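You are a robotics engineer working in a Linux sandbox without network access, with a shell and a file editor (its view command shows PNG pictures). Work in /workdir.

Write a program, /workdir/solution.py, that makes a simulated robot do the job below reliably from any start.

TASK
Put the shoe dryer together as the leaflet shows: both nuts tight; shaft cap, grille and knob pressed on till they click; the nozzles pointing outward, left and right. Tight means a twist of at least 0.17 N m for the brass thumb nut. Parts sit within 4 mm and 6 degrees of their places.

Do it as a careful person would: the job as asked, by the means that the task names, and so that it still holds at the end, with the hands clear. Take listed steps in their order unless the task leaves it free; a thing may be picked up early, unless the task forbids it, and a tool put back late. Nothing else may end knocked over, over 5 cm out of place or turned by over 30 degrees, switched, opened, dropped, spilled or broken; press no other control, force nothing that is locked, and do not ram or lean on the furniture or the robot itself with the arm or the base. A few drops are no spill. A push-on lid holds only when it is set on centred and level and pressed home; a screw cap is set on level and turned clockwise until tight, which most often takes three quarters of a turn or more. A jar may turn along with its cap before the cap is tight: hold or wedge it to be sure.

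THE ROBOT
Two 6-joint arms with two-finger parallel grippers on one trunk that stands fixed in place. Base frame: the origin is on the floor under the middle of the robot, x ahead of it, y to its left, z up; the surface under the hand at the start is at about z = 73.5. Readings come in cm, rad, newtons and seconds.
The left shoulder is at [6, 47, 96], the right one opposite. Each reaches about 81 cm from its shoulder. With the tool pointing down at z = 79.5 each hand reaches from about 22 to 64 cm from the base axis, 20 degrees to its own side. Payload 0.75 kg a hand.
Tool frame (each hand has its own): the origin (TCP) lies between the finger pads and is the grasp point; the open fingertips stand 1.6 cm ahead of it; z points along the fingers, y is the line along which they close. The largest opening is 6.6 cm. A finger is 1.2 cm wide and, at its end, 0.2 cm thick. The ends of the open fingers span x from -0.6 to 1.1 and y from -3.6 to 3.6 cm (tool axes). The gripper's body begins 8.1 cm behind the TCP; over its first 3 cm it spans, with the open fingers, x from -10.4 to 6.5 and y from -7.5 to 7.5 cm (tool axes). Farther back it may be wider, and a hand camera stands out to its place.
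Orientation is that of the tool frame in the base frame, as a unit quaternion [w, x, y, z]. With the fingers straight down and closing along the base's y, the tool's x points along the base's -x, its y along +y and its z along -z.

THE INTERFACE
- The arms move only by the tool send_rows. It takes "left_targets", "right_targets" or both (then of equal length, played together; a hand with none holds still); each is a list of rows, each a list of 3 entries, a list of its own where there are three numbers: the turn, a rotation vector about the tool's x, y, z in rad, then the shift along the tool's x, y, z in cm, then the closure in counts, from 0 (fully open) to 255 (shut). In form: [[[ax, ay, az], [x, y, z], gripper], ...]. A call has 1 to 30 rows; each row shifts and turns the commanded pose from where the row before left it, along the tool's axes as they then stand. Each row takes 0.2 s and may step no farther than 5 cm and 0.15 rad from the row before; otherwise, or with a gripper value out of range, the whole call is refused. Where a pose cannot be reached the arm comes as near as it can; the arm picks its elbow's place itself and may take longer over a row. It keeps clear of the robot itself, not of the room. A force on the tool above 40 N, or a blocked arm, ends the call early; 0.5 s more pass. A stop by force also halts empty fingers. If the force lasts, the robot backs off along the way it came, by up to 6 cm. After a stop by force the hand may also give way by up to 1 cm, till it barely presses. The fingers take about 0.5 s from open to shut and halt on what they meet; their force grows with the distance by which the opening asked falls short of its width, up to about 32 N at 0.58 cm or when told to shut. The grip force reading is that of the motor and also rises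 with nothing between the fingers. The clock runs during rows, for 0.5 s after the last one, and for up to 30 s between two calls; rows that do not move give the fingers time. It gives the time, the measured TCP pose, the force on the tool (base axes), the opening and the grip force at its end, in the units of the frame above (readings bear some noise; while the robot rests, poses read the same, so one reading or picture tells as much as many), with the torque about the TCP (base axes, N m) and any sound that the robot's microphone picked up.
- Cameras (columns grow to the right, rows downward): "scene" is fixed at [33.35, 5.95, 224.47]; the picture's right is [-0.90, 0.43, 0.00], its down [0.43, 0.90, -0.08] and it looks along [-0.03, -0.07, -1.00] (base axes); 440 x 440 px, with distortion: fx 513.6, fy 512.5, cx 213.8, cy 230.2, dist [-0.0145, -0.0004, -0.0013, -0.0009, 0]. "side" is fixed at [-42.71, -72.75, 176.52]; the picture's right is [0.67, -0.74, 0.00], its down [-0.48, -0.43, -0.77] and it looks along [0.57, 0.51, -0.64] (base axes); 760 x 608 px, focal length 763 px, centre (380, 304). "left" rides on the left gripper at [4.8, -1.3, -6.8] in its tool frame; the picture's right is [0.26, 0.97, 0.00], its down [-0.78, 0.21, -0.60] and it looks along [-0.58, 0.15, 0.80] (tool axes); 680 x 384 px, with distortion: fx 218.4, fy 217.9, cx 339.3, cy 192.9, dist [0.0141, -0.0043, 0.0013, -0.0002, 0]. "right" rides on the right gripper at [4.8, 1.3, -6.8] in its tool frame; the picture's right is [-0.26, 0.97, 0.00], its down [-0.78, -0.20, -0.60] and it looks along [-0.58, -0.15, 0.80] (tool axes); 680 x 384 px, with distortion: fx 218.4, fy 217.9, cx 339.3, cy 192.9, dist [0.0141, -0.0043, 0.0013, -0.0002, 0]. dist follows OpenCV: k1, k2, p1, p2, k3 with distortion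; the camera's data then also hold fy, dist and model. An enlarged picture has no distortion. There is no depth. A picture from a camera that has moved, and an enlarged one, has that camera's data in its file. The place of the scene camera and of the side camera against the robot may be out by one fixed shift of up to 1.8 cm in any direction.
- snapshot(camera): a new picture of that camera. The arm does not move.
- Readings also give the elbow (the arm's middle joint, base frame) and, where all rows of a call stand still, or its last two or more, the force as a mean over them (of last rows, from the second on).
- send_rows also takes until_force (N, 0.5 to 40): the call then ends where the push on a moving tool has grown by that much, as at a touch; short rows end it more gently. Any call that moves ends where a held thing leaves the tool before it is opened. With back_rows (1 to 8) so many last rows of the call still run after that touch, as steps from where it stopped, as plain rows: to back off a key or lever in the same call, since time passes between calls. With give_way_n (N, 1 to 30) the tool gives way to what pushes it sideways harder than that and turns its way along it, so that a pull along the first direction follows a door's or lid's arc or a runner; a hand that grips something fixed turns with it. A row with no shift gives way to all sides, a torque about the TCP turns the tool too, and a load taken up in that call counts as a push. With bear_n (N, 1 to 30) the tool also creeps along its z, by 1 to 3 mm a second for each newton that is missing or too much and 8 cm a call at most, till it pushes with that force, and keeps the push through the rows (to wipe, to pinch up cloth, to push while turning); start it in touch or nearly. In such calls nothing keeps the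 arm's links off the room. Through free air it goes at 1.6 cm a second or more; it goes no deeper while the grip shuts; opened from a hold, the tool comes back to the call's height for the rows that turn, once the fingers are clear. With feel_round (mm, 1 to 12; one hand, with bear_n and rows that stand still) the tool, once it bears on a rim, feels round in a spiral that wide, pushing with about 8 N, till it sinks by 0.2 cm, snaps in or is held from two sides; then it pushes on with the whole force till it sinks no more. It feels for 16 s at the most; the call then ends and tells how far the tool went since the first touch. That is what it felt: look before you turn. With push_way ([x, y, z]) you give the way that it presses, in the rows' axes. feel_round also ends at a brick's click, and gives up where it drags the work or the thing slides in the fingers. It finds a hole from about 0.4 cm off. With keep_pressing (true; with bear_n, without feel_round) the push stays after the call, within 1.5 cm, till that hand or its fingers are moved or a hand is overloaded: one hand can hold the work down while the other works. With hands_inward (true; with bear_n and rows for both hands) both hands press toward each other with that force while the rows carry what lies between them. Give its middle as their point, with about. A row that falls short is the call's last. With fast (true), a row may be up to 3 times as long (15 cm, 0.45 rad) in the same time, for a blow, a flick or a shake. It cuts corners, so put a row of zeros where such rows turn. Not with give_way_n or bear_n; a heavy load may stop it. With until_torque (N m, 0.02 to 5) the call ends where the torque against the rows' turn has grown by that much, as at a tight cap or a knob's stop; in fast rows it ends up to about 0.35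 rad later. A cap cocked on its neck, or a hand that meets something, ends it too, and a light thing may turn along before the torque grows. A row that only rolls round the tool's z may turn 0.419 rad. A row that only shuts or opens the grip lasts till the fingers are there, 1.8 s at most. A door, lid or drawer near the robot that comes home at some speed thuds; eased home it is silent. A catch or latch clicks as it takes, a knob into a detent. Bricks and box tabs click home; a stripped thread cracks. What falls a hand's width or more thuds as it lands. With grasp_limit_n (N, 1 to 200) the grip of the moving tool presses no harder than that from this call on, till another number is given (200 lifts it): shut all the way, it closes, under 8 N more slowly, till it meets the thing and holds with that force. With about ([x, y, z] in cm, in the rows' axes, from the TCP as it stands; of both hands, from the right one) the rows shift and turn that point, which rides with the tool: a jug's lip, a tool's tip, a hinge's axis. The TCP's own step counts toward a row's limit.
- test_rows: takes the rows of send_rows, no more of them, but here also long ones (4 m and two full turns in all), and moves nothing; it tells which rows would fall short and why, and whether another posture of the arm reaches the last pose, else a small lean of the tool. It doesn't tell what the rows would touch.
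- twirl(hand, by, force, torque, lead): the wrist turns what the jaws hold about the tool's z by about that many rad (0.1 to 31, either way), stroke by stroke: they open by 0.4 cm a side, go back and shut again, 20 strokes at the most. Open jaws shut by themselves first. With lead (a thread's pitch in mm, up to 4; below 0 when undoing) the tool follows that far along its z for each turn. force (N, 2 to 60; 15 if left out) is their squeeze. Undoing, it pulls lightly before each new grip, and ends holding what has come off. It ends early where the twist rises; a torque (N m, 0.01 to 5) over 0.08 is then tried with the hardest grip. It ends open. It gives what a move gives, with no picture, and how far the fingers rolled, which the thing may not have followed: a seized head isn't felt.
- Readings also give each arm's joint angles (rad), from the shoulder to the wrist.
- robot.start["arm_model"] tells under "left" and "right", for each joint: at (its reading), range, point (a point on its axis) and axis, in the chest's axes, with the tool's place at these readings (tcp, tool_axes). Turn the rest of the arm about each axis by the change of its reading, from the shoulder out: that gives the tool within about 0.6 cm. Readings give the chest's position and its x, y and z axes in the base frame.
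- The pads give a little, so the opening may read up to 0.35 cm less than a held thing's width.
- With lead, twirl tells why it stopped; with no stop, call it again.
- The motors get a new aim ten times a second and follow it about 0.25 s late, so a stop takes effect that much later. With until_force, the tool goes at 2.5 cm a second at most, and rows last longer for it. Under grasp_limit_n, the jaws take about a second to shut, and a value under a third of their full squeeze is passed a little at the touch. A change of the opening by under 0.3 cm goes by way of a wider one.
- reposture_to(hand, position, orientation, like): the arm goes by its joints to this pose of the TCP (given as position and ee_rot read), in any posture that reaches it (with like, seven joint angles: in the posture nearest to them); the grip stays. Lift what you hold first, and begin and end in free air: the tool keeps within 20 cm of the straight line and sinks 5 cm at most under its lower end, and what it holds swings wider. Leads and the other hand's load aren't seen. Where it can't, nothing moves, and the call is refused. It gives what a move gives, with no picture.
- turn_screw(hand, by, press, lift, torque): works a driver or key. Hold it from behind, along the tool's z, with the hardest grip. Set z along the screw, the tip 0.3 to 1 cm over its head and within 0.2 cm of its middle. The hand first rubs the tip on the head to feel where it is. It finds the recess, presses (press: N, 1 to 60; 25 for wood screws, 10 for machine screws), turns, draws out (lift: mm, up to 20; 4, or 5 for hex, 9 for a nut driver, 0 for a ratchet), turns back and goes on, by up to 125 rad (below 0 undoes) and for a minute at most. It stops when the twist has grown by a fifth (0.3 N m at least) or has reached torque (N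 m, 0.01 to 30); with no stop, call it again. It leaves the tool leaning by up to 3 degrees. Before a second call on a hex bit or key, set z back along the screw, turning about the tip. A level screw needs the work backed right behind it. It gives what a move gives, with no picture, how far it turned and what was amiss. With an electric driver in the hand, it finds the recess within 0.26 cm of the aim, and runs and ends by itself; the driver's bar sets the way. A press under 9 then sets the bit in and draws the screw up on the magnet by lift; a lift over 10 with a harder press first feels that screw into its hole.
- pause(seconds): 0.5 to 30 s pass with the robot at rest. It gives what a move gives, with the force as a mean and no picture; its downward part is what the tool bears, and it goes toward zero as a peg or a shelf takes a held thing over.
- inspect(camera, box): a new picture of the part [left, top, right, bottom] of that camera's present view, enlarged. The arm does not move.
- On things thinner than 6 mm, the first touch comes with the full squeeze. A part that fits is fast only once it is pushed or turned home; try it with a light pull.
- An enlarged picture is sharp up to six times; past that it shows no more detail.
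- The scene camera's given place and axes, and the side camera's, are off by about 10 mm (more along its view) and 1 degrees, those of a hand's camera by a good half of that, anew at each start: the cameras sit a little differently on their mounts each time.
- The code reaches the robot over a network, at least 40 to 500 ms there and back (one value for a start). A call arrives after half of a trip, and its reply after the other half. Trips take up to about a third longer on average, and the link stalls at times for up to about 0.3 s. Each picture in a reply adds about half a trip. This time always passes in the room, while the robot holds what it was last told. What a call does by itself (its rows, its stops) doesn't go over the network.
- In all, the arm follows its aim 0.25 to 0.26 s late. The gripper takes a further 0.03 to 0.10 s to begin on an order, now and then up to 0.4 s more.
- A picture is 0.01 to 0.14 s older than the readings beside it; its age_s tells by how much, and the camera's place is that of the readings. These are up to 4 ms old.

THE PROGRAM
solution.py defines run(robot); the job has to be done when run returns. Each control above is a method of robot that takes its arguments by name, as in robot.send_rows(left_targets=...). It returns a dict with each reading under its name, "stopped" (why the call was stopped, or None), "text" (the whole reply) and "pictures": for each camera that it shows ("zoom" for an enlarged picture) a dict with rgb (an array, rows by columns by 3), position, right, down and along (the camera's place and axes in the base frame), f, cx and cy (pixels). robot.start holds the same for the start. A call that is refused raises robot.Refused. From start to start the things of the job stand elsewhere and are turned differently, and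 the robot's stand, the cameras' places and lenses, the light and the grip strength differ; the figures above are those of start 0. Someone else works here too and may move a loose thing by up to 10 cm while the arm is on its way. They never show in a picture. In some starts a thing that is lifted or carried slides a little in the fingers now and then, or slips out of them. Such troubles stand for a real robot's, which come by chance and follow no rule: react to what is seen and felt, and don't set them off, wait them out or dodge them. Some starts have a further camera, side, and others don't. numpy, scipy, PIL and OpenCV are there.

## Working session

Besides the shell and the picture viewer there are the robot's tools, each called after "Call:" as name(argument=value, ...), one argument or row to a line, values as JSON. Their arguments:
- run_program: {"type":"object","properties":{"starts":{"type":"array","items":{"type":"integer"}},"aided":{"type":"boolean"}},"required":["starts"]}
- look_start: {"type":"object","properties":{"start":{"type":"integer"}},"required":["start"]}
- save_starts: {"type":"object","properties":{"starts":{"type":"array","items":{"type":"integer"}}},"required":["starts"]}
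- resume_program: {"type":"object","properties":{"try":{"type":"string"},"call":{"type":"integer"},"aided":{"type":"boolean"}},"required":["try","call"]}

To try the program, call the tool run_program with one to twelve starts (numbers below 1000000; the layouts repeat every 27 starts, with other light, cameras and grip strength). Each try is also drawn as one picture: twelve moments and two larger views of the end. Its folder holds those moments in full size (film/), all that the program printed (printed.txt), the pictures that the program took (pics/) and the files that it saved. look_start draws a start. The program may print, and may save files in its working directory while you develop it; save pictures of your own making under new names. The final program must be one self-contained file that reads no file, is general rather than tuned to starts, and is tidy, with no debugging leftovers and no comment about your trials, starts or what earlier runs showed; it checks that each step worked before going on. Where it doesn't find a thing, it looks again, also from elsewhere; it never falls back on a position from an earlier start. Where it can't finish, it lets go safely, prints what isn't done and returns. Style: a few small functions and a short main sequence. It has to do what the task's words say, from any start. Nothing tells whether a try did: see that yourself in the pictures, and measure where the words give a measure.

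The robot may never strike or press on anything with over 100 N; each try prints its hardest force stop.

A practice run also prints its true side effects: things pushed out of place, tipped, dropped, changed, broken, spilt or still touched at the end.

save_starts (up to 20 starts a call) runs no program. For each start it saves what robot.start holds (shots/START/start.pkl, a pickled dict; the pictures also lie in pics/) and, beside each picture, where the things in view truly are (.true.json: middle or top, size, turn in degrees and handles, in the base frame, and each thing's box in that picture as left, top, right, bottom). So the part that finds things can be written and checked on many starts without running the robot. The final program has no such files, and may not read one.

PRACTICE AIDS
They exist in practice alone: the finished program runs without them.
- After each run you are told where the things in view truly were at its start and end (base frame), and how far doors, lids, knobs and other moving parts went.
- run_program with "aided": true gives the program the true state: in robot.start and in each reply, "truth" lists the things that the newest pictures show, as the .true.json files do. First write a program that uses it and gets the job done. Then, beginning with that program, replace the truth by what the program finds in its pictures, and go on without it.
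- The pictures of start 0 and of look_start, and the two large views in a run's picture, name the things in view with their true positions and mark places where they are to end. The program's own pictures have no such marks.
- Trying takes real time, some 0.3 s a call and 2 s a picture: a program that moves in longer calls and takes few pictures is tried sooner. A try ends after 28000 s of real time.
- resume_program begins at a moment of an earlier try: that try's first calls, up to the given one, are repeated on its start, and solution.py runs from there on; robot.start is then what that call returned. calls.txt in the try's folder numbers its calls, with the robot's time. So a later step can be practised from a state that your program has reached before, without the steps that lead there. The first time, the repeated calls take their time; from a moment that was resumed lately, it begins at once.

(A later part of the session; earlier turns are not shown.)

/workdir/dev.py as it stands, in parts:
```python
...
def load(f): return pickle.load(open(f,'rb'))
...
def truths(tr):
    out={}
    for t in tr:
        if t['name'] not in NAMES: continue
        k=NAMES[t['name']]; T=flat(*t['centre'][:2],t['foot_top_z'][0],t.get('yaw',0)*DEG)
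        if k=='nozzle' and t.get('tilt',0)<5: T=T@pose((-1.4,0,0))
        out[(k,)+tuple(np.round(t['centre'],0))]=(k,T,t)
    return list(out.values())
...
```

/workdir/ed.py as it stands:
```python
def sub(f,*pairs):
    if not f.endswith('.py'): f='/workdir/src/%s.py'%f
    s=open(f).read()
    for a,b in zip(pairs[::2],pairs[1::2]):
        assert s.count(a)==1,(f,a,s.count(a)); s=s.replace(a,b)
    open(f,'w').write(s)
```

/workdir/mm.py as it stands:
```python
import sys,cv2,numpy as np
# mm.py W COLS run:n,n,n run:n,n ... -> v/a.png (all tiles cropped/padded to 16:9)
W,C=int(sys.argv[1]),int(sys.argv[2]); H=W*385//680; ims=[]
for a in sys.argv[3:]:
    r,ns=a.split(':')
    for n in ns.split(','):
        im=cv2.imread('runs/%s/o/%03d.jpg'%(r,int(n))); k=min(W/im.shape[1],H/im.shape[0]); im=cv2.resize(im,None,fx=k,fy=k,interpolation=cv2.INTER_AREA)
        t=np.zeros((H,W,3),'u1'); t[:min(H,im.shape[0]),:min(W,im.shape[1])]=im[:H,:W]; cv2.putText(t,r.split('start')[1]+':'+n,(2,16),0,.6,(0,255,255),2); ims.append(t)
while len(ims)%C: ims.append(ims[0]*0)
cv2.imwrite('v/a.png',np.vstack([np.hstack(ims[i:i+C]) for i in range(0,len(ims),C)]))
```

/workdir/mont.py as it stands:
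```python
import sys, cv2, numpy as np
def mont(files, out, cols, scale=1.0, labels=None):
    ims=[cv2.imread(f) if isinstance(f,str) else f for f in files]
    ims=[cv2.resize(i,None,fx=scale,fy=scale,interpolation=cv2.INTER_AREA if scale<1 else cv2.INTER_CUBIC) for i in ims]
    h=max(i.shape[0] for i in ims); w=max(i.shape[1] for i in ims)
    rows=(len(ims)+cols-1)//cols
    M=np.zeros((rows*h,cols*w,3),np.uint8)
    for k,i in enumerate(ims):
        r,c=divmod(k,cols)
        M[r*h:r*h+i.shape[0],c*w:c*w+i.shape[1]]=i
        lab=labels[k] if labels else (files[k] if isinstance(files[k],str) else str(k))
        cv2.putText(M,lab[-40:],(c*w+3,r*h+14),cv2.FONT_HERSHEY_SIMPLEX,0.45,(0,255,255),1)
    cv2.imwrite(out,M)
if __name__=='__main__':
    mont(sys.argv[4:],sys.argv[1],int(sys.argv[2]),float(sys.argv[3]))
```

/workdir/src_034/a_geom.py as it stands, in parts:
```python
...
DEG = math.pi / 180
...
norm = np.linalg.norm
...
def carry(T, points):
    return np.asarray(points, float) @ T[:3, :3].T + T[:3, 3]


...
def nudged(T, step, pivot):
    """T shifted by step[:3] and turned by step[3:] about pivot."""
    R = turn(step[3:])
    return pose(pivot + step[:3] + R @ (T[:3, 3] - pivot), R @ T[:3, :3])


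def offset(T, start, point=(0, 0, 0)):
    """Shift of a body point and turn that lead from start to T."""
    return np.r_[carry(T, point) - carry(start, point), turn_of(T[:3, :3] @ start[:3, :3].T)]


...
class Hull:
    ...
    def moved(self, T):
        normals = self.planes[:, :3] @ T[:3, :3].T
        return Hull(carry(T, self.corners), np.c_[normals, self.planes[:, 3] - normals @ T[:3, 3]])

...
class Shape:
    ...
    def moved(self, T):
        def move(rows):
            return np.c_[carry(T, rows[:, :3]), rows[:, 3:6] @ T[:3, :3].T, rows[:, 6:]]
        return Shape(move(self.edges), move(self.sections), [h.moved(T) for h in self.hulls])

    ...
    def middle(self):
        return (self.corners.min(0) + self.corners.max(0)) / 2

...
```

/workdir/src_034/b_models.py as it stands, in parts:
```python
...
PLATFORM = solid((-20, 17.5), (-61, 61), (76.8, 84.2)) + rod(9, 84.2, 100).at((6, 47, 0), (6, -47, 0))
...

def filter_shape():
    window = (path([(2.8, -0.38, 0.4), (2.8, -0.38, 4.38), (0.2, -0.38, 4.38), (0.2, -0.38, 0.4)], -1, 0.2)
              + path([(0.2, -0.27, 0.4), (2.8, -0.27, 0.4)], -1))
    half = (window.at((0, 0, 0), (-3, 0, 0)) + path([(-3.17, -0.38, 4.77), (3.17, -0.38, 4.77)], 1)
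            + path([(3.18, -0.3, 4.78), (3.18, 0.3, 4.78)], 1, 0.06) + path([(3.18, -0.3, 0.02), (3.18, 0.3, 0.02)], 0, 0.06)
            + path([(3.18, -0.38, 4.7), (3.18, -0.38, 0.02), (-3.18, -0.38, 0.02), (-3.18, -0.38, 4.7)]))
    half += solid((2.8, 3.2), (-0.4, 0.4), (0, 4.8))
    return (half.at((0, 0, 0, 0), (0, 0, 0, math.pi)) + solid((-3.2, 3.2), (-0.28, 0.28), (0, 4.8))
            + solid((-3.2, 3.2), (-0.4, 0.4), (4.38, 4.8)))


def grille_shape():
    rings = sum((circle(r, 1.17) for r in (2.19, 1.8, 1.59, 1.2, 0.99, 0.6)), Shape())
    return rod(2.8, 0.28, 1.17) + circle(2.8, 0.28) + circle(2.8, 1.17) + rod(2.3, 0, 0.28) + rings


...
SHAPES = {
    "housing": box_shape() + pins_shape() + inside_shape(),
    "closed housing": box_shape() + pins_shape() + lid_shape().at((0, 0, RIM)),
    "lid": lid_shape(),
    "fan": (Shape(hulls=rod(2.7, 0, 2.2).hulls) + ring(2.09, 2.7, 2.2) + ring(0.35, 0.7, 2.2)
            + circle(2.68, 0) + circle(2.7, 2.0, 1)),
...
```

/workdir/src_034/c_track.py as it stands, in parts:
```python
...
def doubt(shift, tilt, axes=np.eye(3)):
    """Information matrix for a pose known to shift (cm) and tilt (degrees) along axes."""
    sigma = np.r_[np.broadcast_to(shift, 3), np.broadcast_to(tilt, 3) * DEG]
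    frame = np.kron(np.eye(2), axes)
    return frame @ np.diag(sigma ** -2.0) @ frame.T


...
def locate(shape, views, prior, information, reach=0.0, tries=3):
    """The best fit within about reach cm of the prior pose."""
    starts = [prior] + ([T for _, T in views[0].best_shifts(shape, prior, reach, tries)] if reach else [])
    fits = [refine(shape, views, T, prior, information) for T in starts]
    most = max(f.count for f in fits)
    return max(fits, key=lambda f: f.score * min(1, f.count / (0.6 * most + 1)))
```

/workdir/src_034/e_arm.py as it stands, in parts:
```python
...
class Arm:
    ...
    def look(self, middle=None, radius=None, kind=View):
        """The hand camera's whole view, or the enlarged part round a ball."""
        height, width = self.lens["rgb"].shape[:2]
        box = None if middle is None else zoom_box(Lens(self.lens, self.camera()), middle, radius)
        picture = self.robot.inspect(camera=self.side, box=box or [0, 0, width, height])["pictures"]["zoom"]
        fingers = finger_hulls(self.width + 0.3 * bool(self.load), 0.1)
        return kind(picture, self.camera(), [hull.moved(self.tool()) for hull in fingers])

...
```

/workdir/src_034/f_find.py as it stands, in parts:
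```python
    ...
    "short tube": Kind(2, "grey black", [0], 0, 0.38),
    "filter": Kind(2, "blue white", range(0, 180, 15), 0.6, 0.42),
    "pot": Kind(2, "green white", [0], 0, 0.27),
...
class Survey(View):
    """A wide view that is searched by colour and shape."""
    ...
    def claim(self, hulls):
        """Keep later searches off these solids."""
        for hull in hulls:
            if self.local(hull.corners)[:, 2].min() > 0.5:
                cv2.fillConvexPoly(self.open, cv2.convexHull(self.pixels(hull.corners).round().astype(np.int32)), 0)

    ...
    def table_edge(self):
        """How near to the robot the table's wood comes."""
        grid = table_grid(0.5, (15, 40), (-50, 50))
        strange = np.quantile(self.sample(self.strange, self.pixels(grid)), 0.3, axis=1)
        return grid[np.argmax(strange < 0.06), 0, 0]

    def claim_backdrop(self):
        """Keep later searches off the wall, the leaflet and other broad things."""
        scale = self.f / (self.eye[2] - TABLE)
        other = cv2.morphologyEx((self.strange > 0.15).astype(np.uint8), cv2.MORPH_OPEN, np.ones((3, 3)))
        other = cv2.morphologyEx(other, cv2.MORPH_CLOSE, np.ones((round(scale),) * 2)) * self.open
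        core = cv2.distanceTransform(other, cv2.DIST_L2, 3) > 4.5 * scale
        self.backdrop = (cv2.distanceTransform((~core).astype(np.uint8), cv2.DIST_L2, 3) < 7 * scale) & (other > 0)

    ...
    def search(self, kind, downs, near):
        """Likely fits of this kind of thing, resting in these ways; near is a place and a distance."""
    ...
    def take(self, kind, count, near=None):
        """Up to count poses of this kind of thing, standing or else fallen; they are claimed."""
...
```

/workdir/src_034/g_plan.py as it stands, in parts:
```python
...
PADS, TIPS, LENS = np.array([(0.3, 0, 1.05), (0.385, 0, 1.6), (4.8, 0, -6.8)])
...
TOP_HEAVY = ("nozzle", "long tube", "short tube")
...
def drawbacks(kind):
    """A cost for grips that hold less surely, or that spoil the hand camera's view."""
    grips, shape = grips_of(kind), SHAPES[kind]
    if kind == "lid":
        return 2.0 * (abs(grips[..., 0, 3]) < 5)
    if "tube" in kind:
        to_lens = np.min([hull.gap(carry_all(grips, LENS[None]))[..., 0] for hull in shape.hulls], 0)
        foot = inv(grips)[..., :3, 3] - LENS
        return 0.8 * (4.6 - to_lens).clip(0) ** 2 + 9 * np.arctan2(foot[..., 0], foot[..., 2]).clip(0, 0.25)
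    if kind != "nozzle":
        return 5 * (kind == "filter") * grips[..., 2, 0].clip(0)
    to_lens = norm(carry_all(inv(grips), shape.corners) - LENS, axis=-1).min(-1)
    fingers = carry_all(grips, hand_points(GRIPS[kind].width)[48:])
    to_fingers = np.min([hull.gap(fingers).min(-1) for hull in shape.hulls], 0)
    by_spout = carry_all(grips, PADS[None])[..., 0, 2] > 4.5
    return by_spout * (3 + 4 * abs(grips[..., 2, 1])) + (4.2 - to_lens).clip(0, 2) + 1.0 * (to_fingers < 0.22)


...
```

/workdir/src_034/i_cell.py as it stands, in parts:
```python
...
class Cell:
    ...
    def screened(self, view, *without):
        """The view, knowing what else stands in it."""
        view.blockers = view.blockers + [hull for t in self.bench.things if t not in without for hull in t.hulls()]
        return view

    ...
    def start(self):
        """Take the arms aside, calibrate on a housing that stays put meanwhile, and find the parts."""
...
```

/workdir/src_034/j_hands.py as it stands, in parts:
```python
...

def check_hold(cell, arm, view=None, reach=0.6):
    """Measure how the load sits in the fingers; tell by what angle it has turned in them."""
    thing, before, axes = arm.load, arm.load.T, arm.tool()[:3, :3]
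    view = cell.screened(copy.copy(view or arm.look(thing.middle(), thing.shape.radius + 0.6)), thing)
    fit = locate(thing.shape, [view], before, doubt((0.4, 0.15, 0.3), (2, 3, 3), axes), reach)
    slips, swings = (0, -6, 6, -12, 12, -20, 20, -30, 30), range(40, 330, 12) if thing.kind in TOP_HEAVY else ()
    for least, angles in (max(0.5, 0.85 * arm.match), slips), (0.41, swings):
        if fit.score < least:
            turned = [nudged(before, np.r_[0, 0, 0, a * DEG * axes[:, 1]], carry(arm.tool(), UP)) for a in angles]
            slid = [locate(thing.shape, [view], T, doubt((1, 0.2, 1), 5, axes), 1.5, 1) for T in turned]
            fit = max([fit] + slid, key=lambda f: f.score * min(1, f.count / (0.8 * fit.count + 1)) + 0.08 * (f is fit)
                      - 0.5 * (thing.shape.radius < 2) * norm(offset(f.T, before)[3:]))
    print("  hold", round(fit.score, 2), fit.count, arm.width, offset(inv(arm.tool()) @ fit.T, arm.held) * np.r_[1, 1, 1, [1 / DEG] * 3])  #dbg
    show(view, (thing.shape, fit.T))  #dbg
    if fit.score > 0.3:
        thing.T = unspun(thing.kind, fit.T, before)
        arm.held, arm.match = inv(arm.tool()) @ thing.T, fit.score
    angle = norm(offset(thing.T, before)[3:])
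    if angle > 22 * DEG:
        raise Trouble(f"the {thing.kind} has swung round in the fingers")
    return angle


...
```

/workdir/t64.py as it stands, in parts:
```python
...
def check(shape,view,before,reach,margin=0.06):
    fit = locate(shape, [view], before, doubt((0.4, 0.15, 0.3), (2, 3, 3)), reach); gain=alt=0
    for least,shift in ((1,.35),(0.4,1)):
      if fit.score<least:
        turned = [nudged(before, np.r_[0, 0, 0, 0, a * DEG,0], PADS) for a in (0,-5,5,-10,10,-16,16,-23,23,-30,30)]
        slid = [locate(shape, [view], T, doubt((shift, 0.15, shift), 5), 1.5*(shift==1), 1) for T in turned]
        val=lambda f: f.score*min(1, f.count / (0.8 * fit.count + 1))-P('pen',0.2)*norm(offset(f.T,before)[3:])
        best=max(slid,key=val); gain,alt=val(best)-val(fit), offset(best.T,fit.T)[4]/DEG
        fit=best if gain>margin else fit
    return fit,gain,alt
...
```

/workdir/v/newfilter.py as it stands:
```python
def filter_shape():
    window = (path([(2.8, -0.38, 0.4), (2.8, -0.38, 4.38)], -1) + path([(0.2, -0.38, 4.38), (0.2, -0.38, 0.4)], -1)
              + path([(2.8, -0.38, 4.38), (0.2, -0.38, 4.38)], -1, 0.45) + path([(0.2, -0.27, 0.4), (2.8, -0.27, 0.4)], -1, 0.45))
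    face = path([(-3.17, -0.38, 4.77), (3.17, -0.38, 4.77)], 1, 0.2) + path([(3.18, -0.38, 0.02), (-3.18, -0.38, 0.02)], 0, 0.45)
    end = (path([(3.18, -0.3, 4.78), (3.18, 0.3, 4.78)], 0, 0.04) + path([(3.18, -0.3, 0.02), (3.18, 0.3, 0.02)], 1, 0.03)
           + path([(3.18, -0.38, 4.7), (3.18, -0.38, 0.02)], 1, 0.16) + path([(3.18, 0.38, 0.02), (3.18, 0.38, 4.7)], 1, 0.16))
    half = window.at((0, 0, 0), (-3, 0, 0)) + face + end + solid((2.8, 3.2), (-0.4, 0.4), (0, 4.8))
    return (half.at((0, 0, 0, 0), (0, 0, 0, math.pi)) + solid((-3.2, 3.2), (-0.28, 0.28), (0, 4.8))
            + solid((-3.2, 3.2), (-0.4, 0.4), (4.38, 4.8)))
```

View /workdir/v/a.png

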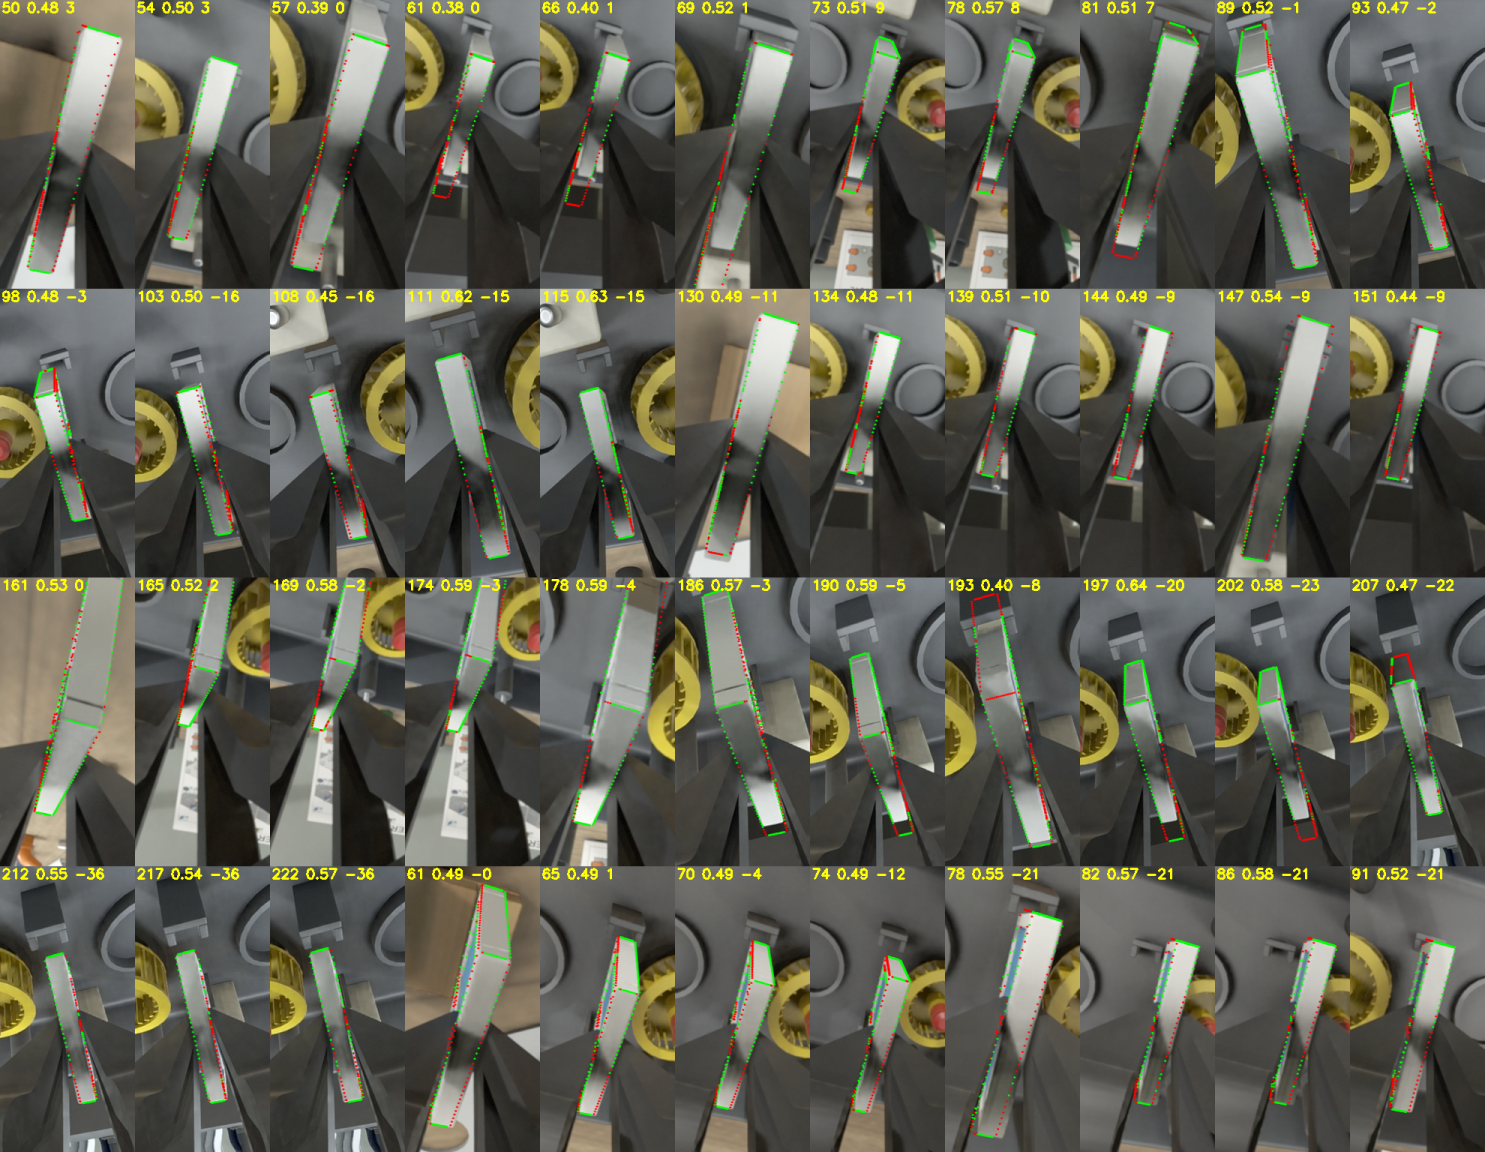

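```bash
cd /workdir && sed -i 's/(3.18, -0.38, 0.02)\], 1, 0.16)/(3.18, -0.38, 0.02)], 0, 0.16)/; s/(3.18, 0.38, 4.7)\], 1, 0.16)/(3.18, 0.38, 4.7)], 0, 0.16)/' v/newfilter.py && sed -i 's/doubt((0.4, 0.15, 0.3), (2, 3, 3)), reach); gain/doubt((0.2, 0.08, 0.1), 1), 0); gain/; s/doubt((shift, 0.15, shift), 5)/doubt((shift, 0.1, shift), (1.5,5,1.5))/' t64.py && python t64.py | cut -c1-200; cp v/newfilter.py v/nf1.py; sed -i 's/    end = (path/    end = (path([(3.2, -0.3, 4.4), (3.2, 0.3, 4.4)], 0, 0.08) + path/' v/newfilter.py; echo; python t64.py | cut -c1-200
```

```text
103 -37 [ 0.02 -0.02  0.2  -0.39 -0.14 -0.07] 0.55/0 0.58/0 0.66/-0 0.68/-0 0.56/0
103 -30 [ 0.44 -0.03  0.41 -0.55  0.6  -0.63] 0.50/-0 0.59/-1 0.58/1 0.66/0 0.48/1
163 30 [ 0.05 -0.02 -0.15 -0.08  0.04 -0.14] 0.63/-0 0.62/0 0.59/0 0.60/0 0.56/0
163 0 [ 0.06  0.07 -0.06 -0.99 -0.6   0.12] 0.66/-1 0.57/-1 0.65/-1 0.65/-1 0.51/-1
163 30 [ 0.1  -0.01  0.02 -0.04  0.02 -0.26] 0.61/-0 0.59/-0 0.61/0 0.57/0 0.54/0
165 0 [ 0.02  0.   -0.11 -0.17  0.01 -0.17] 0.54/-0 0.59/-0 0.58/0 0.54/-0 0.53/1
165 -30 [-0.18  0.1   0.07  0.22 -1.53  0.87] 0.51/-1(+0.04 -3) 0.49/-1 0.53/-2 0.59/-2 0.52/-2
165 0 [ 0.08 -0.02 -0.03  0.26  0.06 -0.26] 0.56/-0 0.58/0 0.57/0 0.53/-0 0.48/0
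166 30 [ 0.02  0.01  0.44 -0.05  3.68 -0.41] 0.55/0 0.66/4(+0.09 3) 0.69/4 0.65/4 0.60/4
166 22 [ 0.04  0.02  0.01 -0.1   0.52 -0.34] 0.55/0 0.60/0 0.54/1 0.56/1 0.47/1(+0.03 14)
170 -30 [-0.06 -0.01 -0.08 -0.45 -0.88  0.83] 0.66/0 0.67/0 0.58/-1 0.67/-0 0.46/0
170 0 [ 0.07 -0.    0.02 -0.37  0.11 -0.17] 0.60/-0 0.58/0 0.59/0 0.62/-0 0.51/-0
171 -8 [-0.26 -0.03 -0.02 -0.74 -2.97 -0.01] 0.45/1(+0.04 -3) 0.56/-3(+0.09 -3) 0.53/-3 0.47/-2 0.50/-18(+0.07 -16)
171 0 [-0.26 -0.07 -0.04  0.63 -0.84  0.36] 0.52/-1 0.56/-1 0.56/-1 0.45/-1 0.48/-1
173 -37 [-0.11  0.02  0.34 -0.66 -0.67  0.55] 0.58/0 0.54/-1 0.57/-1 0.55/-0 0.45/-0
173 0 [-0.19  0.01  0.18  0.37 -3.47 -0.24] 0.64/-3 0.62/-3 0.63/-3 0.60/-4 0.54/-3
173 -37 [-0.21 -0.    0.22 -0.64 -1.82  0.75] 0.57/0 0.54/-2 0.55/-2 0.53/-1 0.45/-0
181 0 [-0.13 -0.02  0.01 -0.26 -0.36  0.26] 0.61/-0 0.67/-0 0.68/-0 0.67/-2 0.56/-2
181 0 [-0.1   0.   -0.06 -0.3  -0.52  0.07] 0.62/-0 0.71/-1 0.70/-1 0.74/-1 0.58/-1
182 8 [ 0.23 -0.02 -0.19 -0.    3.01  0.26] 0.47/3(+0.06 3) 0.52/3 0.56/3 0.45/3 0.50/13(+0.19 10) 0.47/13 0.44/13 0.44/12 0.50/10 0.57/10 0.47/10 0.53/10 0.56/9 0.59/9 0.53/10 0.46/10 0.55/10
182 0 [-0.37  0.02  0.3   0.27 -2.29 -0.65] 0.59/-1 0.59/-2 0.55/-2 0.63/-3 0.57/-3 0.60/-16(+0.24 -12) 0.57/-16 0.50/-16(+0.03 4) 0.53/-16 0.59/-16 0.58/-15 0.55/-15 0.60/-15 0.50/-15
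182 -8 [ -0.73  -0.02  -0.14   0.3  -10.85   0.07] 0.42/-11(+0.15 -11) 0.47/-11 0.43/-11 0.44/-10 0.52/-19(+0.06 -9) 0.52/-19 0.54/-19 0.49/-19 0.59/-19 0.53/-19 0.55/-20 0.57/-19
182 -37 [ 0.19 -0.05 -0.03 -0.11  0.46  0.09] 0.57/0 0.52/0 0.55/0 0.57/-3(+0.09 -3) 0.52/-4 0.57/-4 0.54/-6 0.56/-6 0.52/-5 0.46/-5
182 -24 [ 0.12  0.03 -0.04  0.96  0.08  0.33] 0.60/0 0.56/-0 0.57/0 0.58/-6(+0.18 -6) 0.52/-21(+0.10 -15) 0.53/-21(+0.05 -4) 0.50/-21(+0.06 -4) 0.58/-21 0.56/-28(+0.08 -6) 0.50/-29 0.48/-29 0.50/-29(+
186 -37 [-0.17 -0.05  0.11  0.81 -0.47  0.32] 0.59/1 0.57/1 0.53/-0 0.49/-1 0.38/-8(+0.08 -8)
186 0 [-0.05  0.01 -0.07 -0.51 -0.18  0.11] 0.51/-1 0.52/-0 0.55/-0 0.48/-1 0.40/-0(+0.04 2)
188 -37 [ 0.16 -0.    0.16 -1.1  -0.06 -0.34] 0.57/0 0.67/0 0.68/-0 0.65/-12(+0.21 -12) 0.64/-13 0.71/-14
188 -44 [-0.06 -0.02  0.19 -0.81 -0.51 -0.23] 0.64/-0 0.65/-0 0.71/-1 0.74/-1 0.56/-0
188 -14 [ 0.28 -0.04  0.08  0.06  0.16 -0.02] 0.41/1(+0.04 3) 0.65/0 0.65/0 0.71/0 0.60/1
t99 -8 [-0.19 -0.05  0.25  0.22  0.42  0.52] 0.50/-1 0.47/-1 0.49/0 0.49/-3(+0.07 -3) 0.49/-4 0.46/-12(+0.17 -8) 0.48/-12 0.50/-12 0.55/-21(+0.24 -9) 0.53/-21 0.57/-21 0.56/-21 0.55/-21 0.55/-21 0.57/
t99 0 [-0.12 -0.01  0.05  0.19 -0.74  0.14] 0.54/-1 0.52/-1 0.53/-1 0.57/-1 0.46/-2

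103 -37 [ 0.02 -0.02  0.2  -0.39 -0.16 -0.07] 0.54/0 0.58/0 0.65/-0 0.67/-0 0.56/0
103 -30 [ 0.05 -0.02  0.61 -0.37 -2.81  0.03] 0.49/-0 0.59/-1 0.55/-3 0.61/-1 0.52/0
163 30 [ 0.05 -0.02 -0.15 -0.08  0.04 -0.14] 0.63/-0 0.62/0 0.59/0 0.60/0 0.56/0
163 0 [ 0.06  0.07 -0.06 -0.99 -0.62  0.12] 0.66/-1 0.56/-1 0.64/-1 0.64/-1 0.51/-1
163 30 [ 0.1  -0.01  0.02 -0.04  0.02 -0.26] 0.61/-0 0.59/-0 0.61/0 0.57/0 0.54/0
165 0 [ 0.02  0.   -0.11 -0.17 -0.01 -0.19] 0.55/-0 0.58/-0 0.58/-0 0.55/-0 0.54/1
165 -30 [-0.18  0.1   0.06  0.23 -1.48  0.87] 0.51/-1 0.48/-1 0.53/-1 0.58/-2 0.53/-2
165 0 [ 0.08 -0.02 -0.03  0.25  0.04 -0.27] 0.57/-0 0.58/0 0.57/0 0.53/-0 0.48/0
166 30 [ 0.02  0.01  0.44 -0.05  3.68 -0.41] 0.55/0 0.66/4(+0.09 3) 0.69/4 0.65/4 0.60/4
166 22 [ 0.04  0.02  0.01 -0.1   0.52 -0.34] 0.55/0 0.60/0 0.54/1 0.56/1 0.47/1(+0.04 14)
170 -30 [-0.07 -0.   -0.09 -0.51 -0.99  0.91] 0.67/0 0.67/-0 0.58/-1 0.68/-0 0.47/0
170 0 [ 0.07 -0.    0.02 -0.36  0.1  -0.16] 0.57/0 0.57/0 0.58/0 0.62/-0 0.52/-0
171 -8 [-0.26 -0.03 -0.02 -0.74 -2.97 -0.01] 0.44/1(+0.04 -3) 0.54/-3(+0.07 -4) 0.52/-3 0.46/-2(+0.03 2) 0.51/-17(+0.09 -16)
171 0 [-0.26 -0.07 -0.04  0.62 -0.83  0.36] 0.52/-1 0.56/-1 0.55/-1 0.45/-1 0.49/-1
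173 -37 [-0.11  0.02  0.34 -0.67 -0.72  0.56] 0.57/0 0.54/-1 0.56/-1 0.55/-1 0.46/-1
173 0 [-0.19  0.01  0.18  0.4  -3.49 -0.23] 0.65/-3 0.61/-3 0.63/-3 0.61/-4 0.55/-3
173 -37 [-0.21 -0.    0.21 -0.68 -1.94  0.77] 0.56/-0 0.54/-2 0.55/-2 0.53/-2 0.46/-1
181 0 [-0.13 -0.02  0.01 -0.26 -0.39  0.24] 0.62/-0 0.67/-0 0.68/-0 0.67/-2 0.57/-2
181 0 [-0.1   0.   -0.06 -0.31 -0.54  0.06] 0.60/-0 0.71/-1 0.70/-1 0.74/-1 0.58/-1
182 8 [-0.01 -0.02 -0.07  0.15  0.19  0.46] 0.42/-0(+0.04 3) 0.47/-0(+0.04 3) 0.51/0(+0.04 3) 0.40/1(+0.05 5) 0.52/13(+0.17 12) 0.47/13 0.44/13 0.43/12 0.42/11 0.44/11(+0.06 -17) 0.45/10 0.49/10 0.49/
182 0 [-0.37  0.02  0.29  0.25 -2.3  -0.65] 0.59/-1 0.59/-2 0.55/-2 0.62/-3 0.56/-3 0.60/-16(+0.26 -13) 0.57/-16 0.51/-16 0.54/-16 0.59/-16 0.58/-15 0.55/-15 0.61/-15 0.51/-15
182 -8 [ -0.73  -0.02  -0.14   0.3  -10.81   0.06] 0.43/-11(+0.14 -11) 0.47/-11 0.44/-11 0.45/-10 0.44/-10(+0.05 -9) 0.52/-9 0.53/-19(+0.07 -10) 0.49/-19 0.58/-19 0.53/-20 0.55/-20 0.56/-20
182 -37 [ 0.19 -0.06 -0.05 -0.13  0.5   0.07] 0.57/0 0.53/0 0.56/1 0.57/-4(+0.07 -3) 0.52/-4 0.56/-4 0.54/-6 0.55/-6 0.52/-6 0.46/-6
182 -24 [ 0.13  0.03 -0.05  0.97  0.08  0.34] 0.59/0 0.56/-0 0.58/0 0.59/-6(+0.19 -6) 0.51/-22(+0.10 -15) 0.52/-23(+0.05 -2) 0.53/-24 0.57/-24 0.56/-28(+0.07 -3) 0.49/-29 0.46/-29 0.57/-36(+0.06 -7) 0
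186 -37 [ 0.06 -0.07 -0.07  0.49  0.82  0.01] 0.60/1 0.57/0 0.52/1 0.58/1 0.27/1
186 0 [-0.05  0.01 -0.07 -0.51 -0.21  0.1 ] 0.50/-1 0.52/-0 0.55/-0 0.48/-1 0.41/-0
188 -37 [ 0.17 -0.01  0.16 -1.1  -0.1  -0.36] 0.60/0 0.67/-0 0.68/-0 0.65/-12(+0.21 -12) 0.63/-13 0.70/-14
188 -44 [-0.06 -0.03  0.18 -0.82 -0.52 -0.26] 0.62/-0 0.65/-0 0.70/-1 0.71/-1 0.55/-0
188 -14 [ 0.28 -0.04  0.08  0.06  0.29  0.01] 0.40/1(+0.04 2) 0.63/1 0.64/0 0.71/0 0.61/1
t99 -8 [-0.19 -0.05  0.25  0.21  0.47  0.52] 0.48/-1 0.46/-1 0.48/0 0.41/-0(+0.06 -3) 0.42/-1(+0.04 -3) 0.40/-11(+0.10 -11) 0.46/-12 0.48/-12 0.56/-21(+0.22 -9) 0.54/-21 0.57/-21 0.57/-21 0.56/-21 0.5
t99 0 [-0.12 -0.02  0.05  0.19 -0.76  0.14] 0.53/-1 0.51/-1 0.53/-1 0.57/-1 0.45/-2
```

```bash
cd /workdir && cat t53.py; ls runs/*/over0.pkl | wc -l; cat > t65.py <<'EOF'
from dev import *
import io,contextlib
old=SHAPES['filter']; exec(open('v/nf1.py').read()); new=filter_shape()
for f in sorted(glob.glob('runs/03[2-4]*/over0.pkl')):
    d=load(f); tr=[np.array(t['centre']) for t in d['truth'] if t['name']=='blue filter']; out=[]
    for shape in old,new:
        SHAPES['filter']=shape; v=Survey(d['pic'],d['camera'],PLATFORM.hulls); v.edge=v.table_edge()
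        v.claim([h.moved(T) for k,T,t in truths(d['truth']) if k in('housing','lid') for h in SHAPES['closed housing' if k=='housing' else k].hulls]); v.claim_backdrop()
        s=io.StringIO()
        with contextlib.redirect_stdout(s): Ts=v.take('filter',3)
        out.append(' '.join('%s/%.1f'%(m,min([norm((T[:3,3]-c)[:2]) for c in tr],default=-1)) for m,T in zip(re.findall(r'filter (\S+)',s.getvalue()),Ts)))
    print(f[5:-10].ljust(14),out[0].ljust(30),'|',out[1])
EOF
time python t65.py
```

```text
from dev import *
import io,contextlib
seen=set()
for f in sorted(glob.glob('runs/*/over0.pkl'))[::-1]:
    s=f.split('start')[1].split('/')[0]
    if s in seen or len(sys.argv)>1 and s not in sys.argv[1:]: continue
    seen.add(s); d=load(f); tr=truths(d['truth']); buf=io.StringIO(); th=[]; t0=time.time()
    if not tr: continue
    with contextlib.redirect_stdout(buf):
        V=Survey(d['pic'],d['camera'],PLATFORM.hulls); V.edge=V.table_edge()
        for kind in list(KINDS)[:5]:
            th+=[Thing(kind,T) for T in V.take(kind,KINDS[kind].count)]
            if kind=='lid': V.claim_backdrop()
    bad=[(k,t['centre']) for k,T,t in tr if 'tube' in k and min([norm((x.middle()-t['centre'])[:2]) for x in th if x.kind==k],default=9)>1.2]
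    print(s,round(time.time()-t0),bad,buf.getvalue() if bad else '',flush=True)
62
032_start156   0.56/0.9 0.53/0.9              | 0.54/0.9 0.51/0.9
032_start158   0.6/0.2 0.58/0.3               | 0.61/0.3 0.6/0.2
032_start159   0.67/0.8 0.66/0.8              | 0.67/0.8 0.66/0.8
032_start81    0.69/0.3 0.62/0.3              | 0.7/0.3 0.64/0.3
032_start84    0.56/0.5 0.53/0.5              | 0.56/0.5 0.53/0.5
032_start86    0.6/0.3 0.58/0.3               | 0.59/0.3 0.56/0.3
032_start87    0.58/0.9 0.58/0.9              | 0.57/0.9 0.56/0.9
032_start91    0.58/0.2 0.51/0.2              | 0.56/0.2 0.47/0.2
032_start93    0.52/1.6 0.51/1.8              | 0.54/1.6 0.52/1.8
032_start96    0.63/0.5 0.57/0.6              | 0.65/0.5 0.54/0.6
032_start98    0.56/0.4 0.53/0.4              | 0.54/0.4 0.51/0.4
032_start99    0.59/1.6 0.57/1.7              | 0.59/1.6 0.58/1.7
033_start103   0.56/0.4                       | 0.56/0.4
033_start106   0.6/0.3 0.6/0.4                | 0.59/0.4 0.59/0.4
033_start81    0.69/0.4 0.62/0.3              | 0.7/0.4 0.64/0.3
033_start83    0.61/0.2 0.57/0.1              | 0.62/0.2 0.57/0.1
033_start86    0.6/0.3 0.57/0.3               | 0.59/0.3 0.56/0.3
033_start88    0.51/0.4 0.49/0.4              | 0.47/0.4 0.47/0.4
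033_start91    0.58/0.2 0.51/0.2              | 0.56/0.2 0.47/0.2
033_start94    0.57/0.5 0.54/0.5              | 0.56/0.5 0.52/0.5
033_start95    0.59/0.4 0.53/0.5              | 0.59/0.4 0.54/0.5
033_start97    0.59/1.5 0.58/1.6              | 0.6/1.5 0.58/1.6
033_start98    0.56/0.4 0.53/0.5              | 0.54/0.4 0.51/0.5
033_start99    0.59/1.4 0.57/1.5              | 0.58/1.5 0.58/1.4
034_start103   0.56/0.3                       | 0.56/0.3
034_start163   0.6/0.5 0.6/0.5                | 0.58/0.5 0.58/0.5
034_start165   0.58/0.8 0.57/0.8              | 0.55/0.8 0.54/0.8
034_start166   0.57/0.2 0.51/0.2              | 0.56/0.2 0.48/0.2
034_start170   0.58/0.7 0.55/0.8              | 0.58/0.7 0.54/0.8
034_start171   0.5/0.9 0.48/2.4               | 0.5/0.9 0.48/2.4
034_start173   0.57/0.3 0.56/0.3              | 0.57/0.3 0.55/0.2
034_start181   0.59/0.5 0.59/0.6              | 0.57/0.5 0.57/0.6
034_start182                                  | 
034_start186   0.56/0.6 0.56/0.5              | 0.56/0.6 0.54/0.5
034_start188   0.61/0.7 0.54/0.8              | 0.62/0.6 0.54/0.8
034_start99    0.59/1.6 0.57/1.7              | 0.58/1.6 0.58/1.7
real	0m46.438s
user	0m45.448s
sys	0m0.815s
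```

```bash
cd /workdir && python - <<'EOF'
from ed import sub
s=open('src/b_models.py').read()
a=s.index('def filter_shape'); b=s.index('def grille_shape')
open('src/b_models.py','w').write(s[:a]+open('v/nf1.py').read()+s[b:])
s=open('src/j_hands.py').read()
a=s.index('def check_hold'); b=s.index('    print("  hold"')
open('src/j_hands.py','w').write(s[:a]+'''def swung(arm, angles):
    """The load's poses after turning about the pads by these angles."""
    tool = arm.tool()
    return [nudged(arm.load.T, np.r_[0, 0, 0, a * DEG * tool[:3, 1]], carry(tool, PADS)) for a in angles]


def likeliest(fit, rivals, margin, toll):
    """A fit, unless a rival beats it by a margin and a toll for each radian between them."""
    return max([fit] + rivals, key=lambda f: f.score * min(1, f.count / (0.8 * fit.count + 1)) + margin * (f is fit)
               - toll * norm(offset(f.T, fit.T)[3:]))


def fit_load(arm, view, reach):
    """The load's pose in a view. A filter is seen edge-on, where the score hardly shows that it has turned."""
    thing, shape, axes = arm.load, arm.load.shape, arm.tool()[:3, :3]
    slips, swings = (0, -5, 5, -10, 10, -16, 16, -23, 23, -30, 30), range(40, 330, 12) if thing.kind in TOP_HEAVY else ()
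    if thing.kind == "filter":
        fit = locate(shape, [view], thing.T, doubt((0.2, 0.08, 0.1), 1, axes))
        rivals = [locate(shape, [view], T, doubt((0.35, 0.1, 0.35), (1.5, 5, 1.5), axes)) for T in swung(arm, slips)]
        fit, good = likeliest(fit, rivals, 0.1, 0.2), 0.36
    else:
        fit, good = locate(shape, [view], thing.T, doubt((0.4, 0.15, 0.3), (2, 3, 3), axes), reach), max(0.5, 0.85 * arm.match)
    for least, angles in (good, slips), (0.41, swings):
        if fit.score < least:
            rivals = [locate(shape, [view], T, doubt((1, 0.2, 1), 5, axes), 1.5, 1) for T in swung(arm, angles)]
            fit = likeliest(fit, rivals, 0.08, 0.5 * (shape.radius < 2))
    return fit


def check_hold(cell, arm, view=None, reach=0.6):
    """Measure how the load sits in the fingers; tell by what angle it has turned in them."""
    thing, before = arm.load, arm.load.T
    view = cell.screened(copy.copy(view or arm.look(thing.middle(), thing.shape.radius + 0.6)), thing)
    fit = fit_load(arm, view, reach)
'''+s[b:])
sub('g_plan','return 5 * (kind == "filter") * grips[..., 2, 0].clip(0)','return 6 * (kind == "filter") * (grips[..., 2, 0] + 0.26).clip(0, 0.5)')
sub('f_find','range(0, 180, 15), 0.6, 0.42)','range(0, 180, 15), 0.6, 0.4)')
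EOF
grep -h "found filter" runs/034_start182/log.txt runs/034_start103/log.txt | head -4; for s in 103 170 186; do grep -n -B12 -A3 "Trouble: the nut is not in" runs/034_start$s/log.txt | grep -v "^[0-9]*-     \[o" | cut -c1-150 | head -18; echo; done
```

```text
  found filter 0.44 [30.65 42.17 74.1 ] 1.0
  found filter 0.49 [29.28 37.97 74.1 ] 1.0
  found filter 0.62 [50.13 13.81 74.1 ] 1.0
  found filter 0.43 [65.96 37.38 74.1 ] 1.0
577-== done nut call 547 cpu 46 wall 649
578-MOVE nut right True 3.8 [ 26.76 -46.62  75.41] [-0.12  0.   -0.99] [ 41.42 -14.18  80.7 ]
579-  travel right [ 27.17 -46.62  79.73] risk 1.2 32
580-  track nut 0.73 143 0.73 [-0.6  -0.13  0.34] [-0.03  0.12  0.01]
582-  track nut 0.64 144 0.64 [-0.06  0.03  0.06] [ 0.08 -0.03 -0.11]
584-   ease 1.48 left 0.13 [ 1.2 -0.7  1.7] None
585-  at pick [-0.13  0.03 -0.01]
586-  hold 0.15 82 1.3 [-0.25 -0.17 -0.08 -0.33 -0.3  -0.09]
588-  travel right [ 41.14 -14.21  86.44] risk 1.0 28
589:Trouble: the nut is not in the fingers
590-  travel right [  2. -80. 106.] risk 1.1 31
591-  housing 0.56 959 [-0.1  -0.03 -0.04] [-0.01  0.03 -0.04]

423-  travel left [ 24.  66. 106.] risk 1.0 30
424-  travel right [ 30.42 -41.71  79.73] risk 0.7 19
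425-  track nut 0.72 142 0.72 [-0.68 -0.51 -0.02] [ 0.05 -0.09  0.02]
427-  track nut 0.69 142 0.69 [0.02 0.02 0.12] [0.04 0.08 0.05]
429-   ease 1.56 left 0.14 [0.9 0.2 1.7] None
430-  at pick [-0.1  -0.08 -0.04]
431-  hold 0.56 143 2.32 [ 0.    0.12 -0.15 -0.52  1.59 -0.13]
433-  travel right [40.95 -2.94 86.27] risk 0.9 27
434-    TEXT 360 heard: thud
435:Trouble: the nut is not in the fingers
436-  travel right [ 24. -66. 106.] risk 0.7 21
437-  housing 0.64 934 [-0.03 -0.14 -0.01] [ 0.04 -0.    0.11]

538-MOVE nut right True 1.6 [ 45.59 -52.76  75.72] [ 0.    0.01 -1.  ] [41.47 -3.66 80.7 ]
539-  travel left [ 24.  66. 106.] risk 1.1 32
540-  travel right [ 45.59 -52.78  79.93] risk 0.6 16
541-  track nut 0.63 144 0.63 [ 0.04 -0.33  0.03] [-0.01  0.07  0.17]
543-  track nut 0.59 142 0.59 [ 0.01  0.   -0.01] [-0.04 -0.1  -0.24]
545-   ease 1.4 left 0.14 [ 0.9 -0.7  1.9] None
546-  at pick [-0.07  0.05 -0.12]
547-  hold 0.32 100 1.32 [ 0.76  0.5   2.13  0.22 11.46 -0.03]
549-  travel right [41.85 -4.13 88.66] risk 1.3 38
550:Trouble: the nut is not in the fingers
551-  travel right [ 24. -66. 106.] risk 0.6 16
552-  housing 0.57 936 [ 0.07 -0.1  -0.  ] [-0.   -0.02 -0.17]
```

```bash
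cd /workdir && python - <<'EOF'
import glob,re,collections
picks=collections.Counter(); drops=collections.defaultdict(list); n=0; seen=set()
for f in sorted(glob.glob('runs/*/log.txt')):
    if int(f[5:8])<22: continue
    L=open(f).read(); n+=1
    for b in re.findall(r'(?s)\nMOVE (.*?)(?=\nMOVE|\Z)',L):
        k=re.match(r'(.*?) (left|right)',b).group(1)
        if 'at pick' in b: picks[k]+=1
        m=re.search('Trouble: the (.*) is not in the fingers',b)
        if m:
            pre=b[:m.start()]; h=re.findall(r'hold (\S+) \d+ (\S+)',pre)
            drops[k].append((f[5:-8].replace('_start',':'),'creep' if '\n      0 [' in pre else len(h),h[-1] if h else None))
print(n,picks)
for k,v in drops.items(): print(k,len(v),v)
EOF
```

```text
73 Counter({'nozzle': 234, 'filter': 154, 'nut': 147, 'pot': 136, 'short tube': 109, 'fan': 102, 'long tube': 96, 'cap': 72, 'lid': 67, 'grille': 59, 'knob': 55})
pot 2 [('022:27', 2, ('0.32', '3.86')), ('030:43', 1, ('0.21', '3.85'))]
lid 12 [('030:36', 1, ('0.75', '5.09')), ('030:38', 1, ('0.76', '5.07')), ('030:40', 1, ('0.76', '5.09')), ('031:57', 1, ('0.75', '5.09')), ('031:57', 1, ('0.65', '5.1')), ('031:61', 1, ('0.71', '5.08')), ('031:61', 1, ('0.7', '5.11')), ('031:65', 1, ('0.72', '5.09')), ('031:65', 1, ('0.78', '5.09')), ('031:67', 1, ('0.75', '5.06')), ('031:67', 1, ('0.74', '5.06')), ('031:67', 1, ('0.74', '5.08'))]
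nut 4 [('032:91', 0, None), ('034:103', 1, ('0.15', '1.3')), ('034:170', 1, ('0.56', '2.32')), ('034:186', 1, ('0.32', '1.32'))]
```

```bash
cd /workdir && grep -c "inj\|INJ" runs/030_start36/solution.py runs/031_start57/solution.py; for s in 034_start103 034_start186 032_start91; do c=$(grep -B8 "Trouble: the nut is not in" runs/$s/log.txt | grep -o "o[0-9]*\] c[0-9]*" | head -3 | tr '\n' ' '); echo $s $c; done; sed -n 1,3p runs/034_start103/calls.txt | cut -c1-200;  grep -E "^ *(55[3-9]|560)\b" runs/034_start103/calls.txt | cut -c1-220; grep -B14 "Trouble: the nut is not in" runs/032_start91/log.txt | cut -c1-150 | head -16
```

```text
runs/030_start36/solution.py:0
runs/031_start57/solution.py:1
034_start103 o120] c550 o121] c552 o122] c558
034_start186 o123] c478 o124] c480 o125] c486
032_start91 o145] c755 o146] c757
1 1.7 s send_rows
2 8.4 s send_rows
3 9.7 s send_rows
553 895.1 s send_rows
554 896.7 s send_rows
555 898.0 s send_rows
556 899.3 s send_rows
557 900.4 s send_rows
558 900.6 s inspect
559 902.0 s send_rows
560 903.3 s send_rows
     [o143] c750
  track nut 0.67 146 [ 0.03 -0.06 -0.07] [ 0.05  0.23 -0.04]
     [o144] c751
  TIGHT 2 64.5 [-0.03  0.05  0.04]
== done nut call 751 cpu 123 wall 1507
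MOVE nut right True 2.9 [ 34.77 -18.96  75.53] [ 0.25 -0.05 -0.97] [35.48  6.74 80.7 ]
  travel left [ 24.  66. 106.] risk 1.0 28
  travel right [ 33.89 -18.77  79.88] risk 1.1 33
  track nut 0.63 145 [-0.23 -0.01  0.12] [-0.09  0.32 -0.16]
     [o145] c755
  track nut 0.64 145 [-0.09 -0.09  0.02] [ 0.13  0.29 -0.08]
     [o146] c757
   ease 1.58 left 0.12 [-1.8 -2.5  1.3] None
  at pick [ 0.12 -0.   -0.04]
Trouble: the nut is not in the fingers
```

```bash
cd /workdir && rm -f v/a.png && python mm.py 480 3 034_start103:121,122 034_start186:125 034_start170:$(grep -A1 "hold 0.56 143 2.32" runs/034_start170/log.txt | grep -o "o[0-9][0-9]*" | tail -1 | tr -d o); grep -i "TEXT" runs/034_start103/log.txt | head
```

```text
    TEXT 163 heard: snap
```

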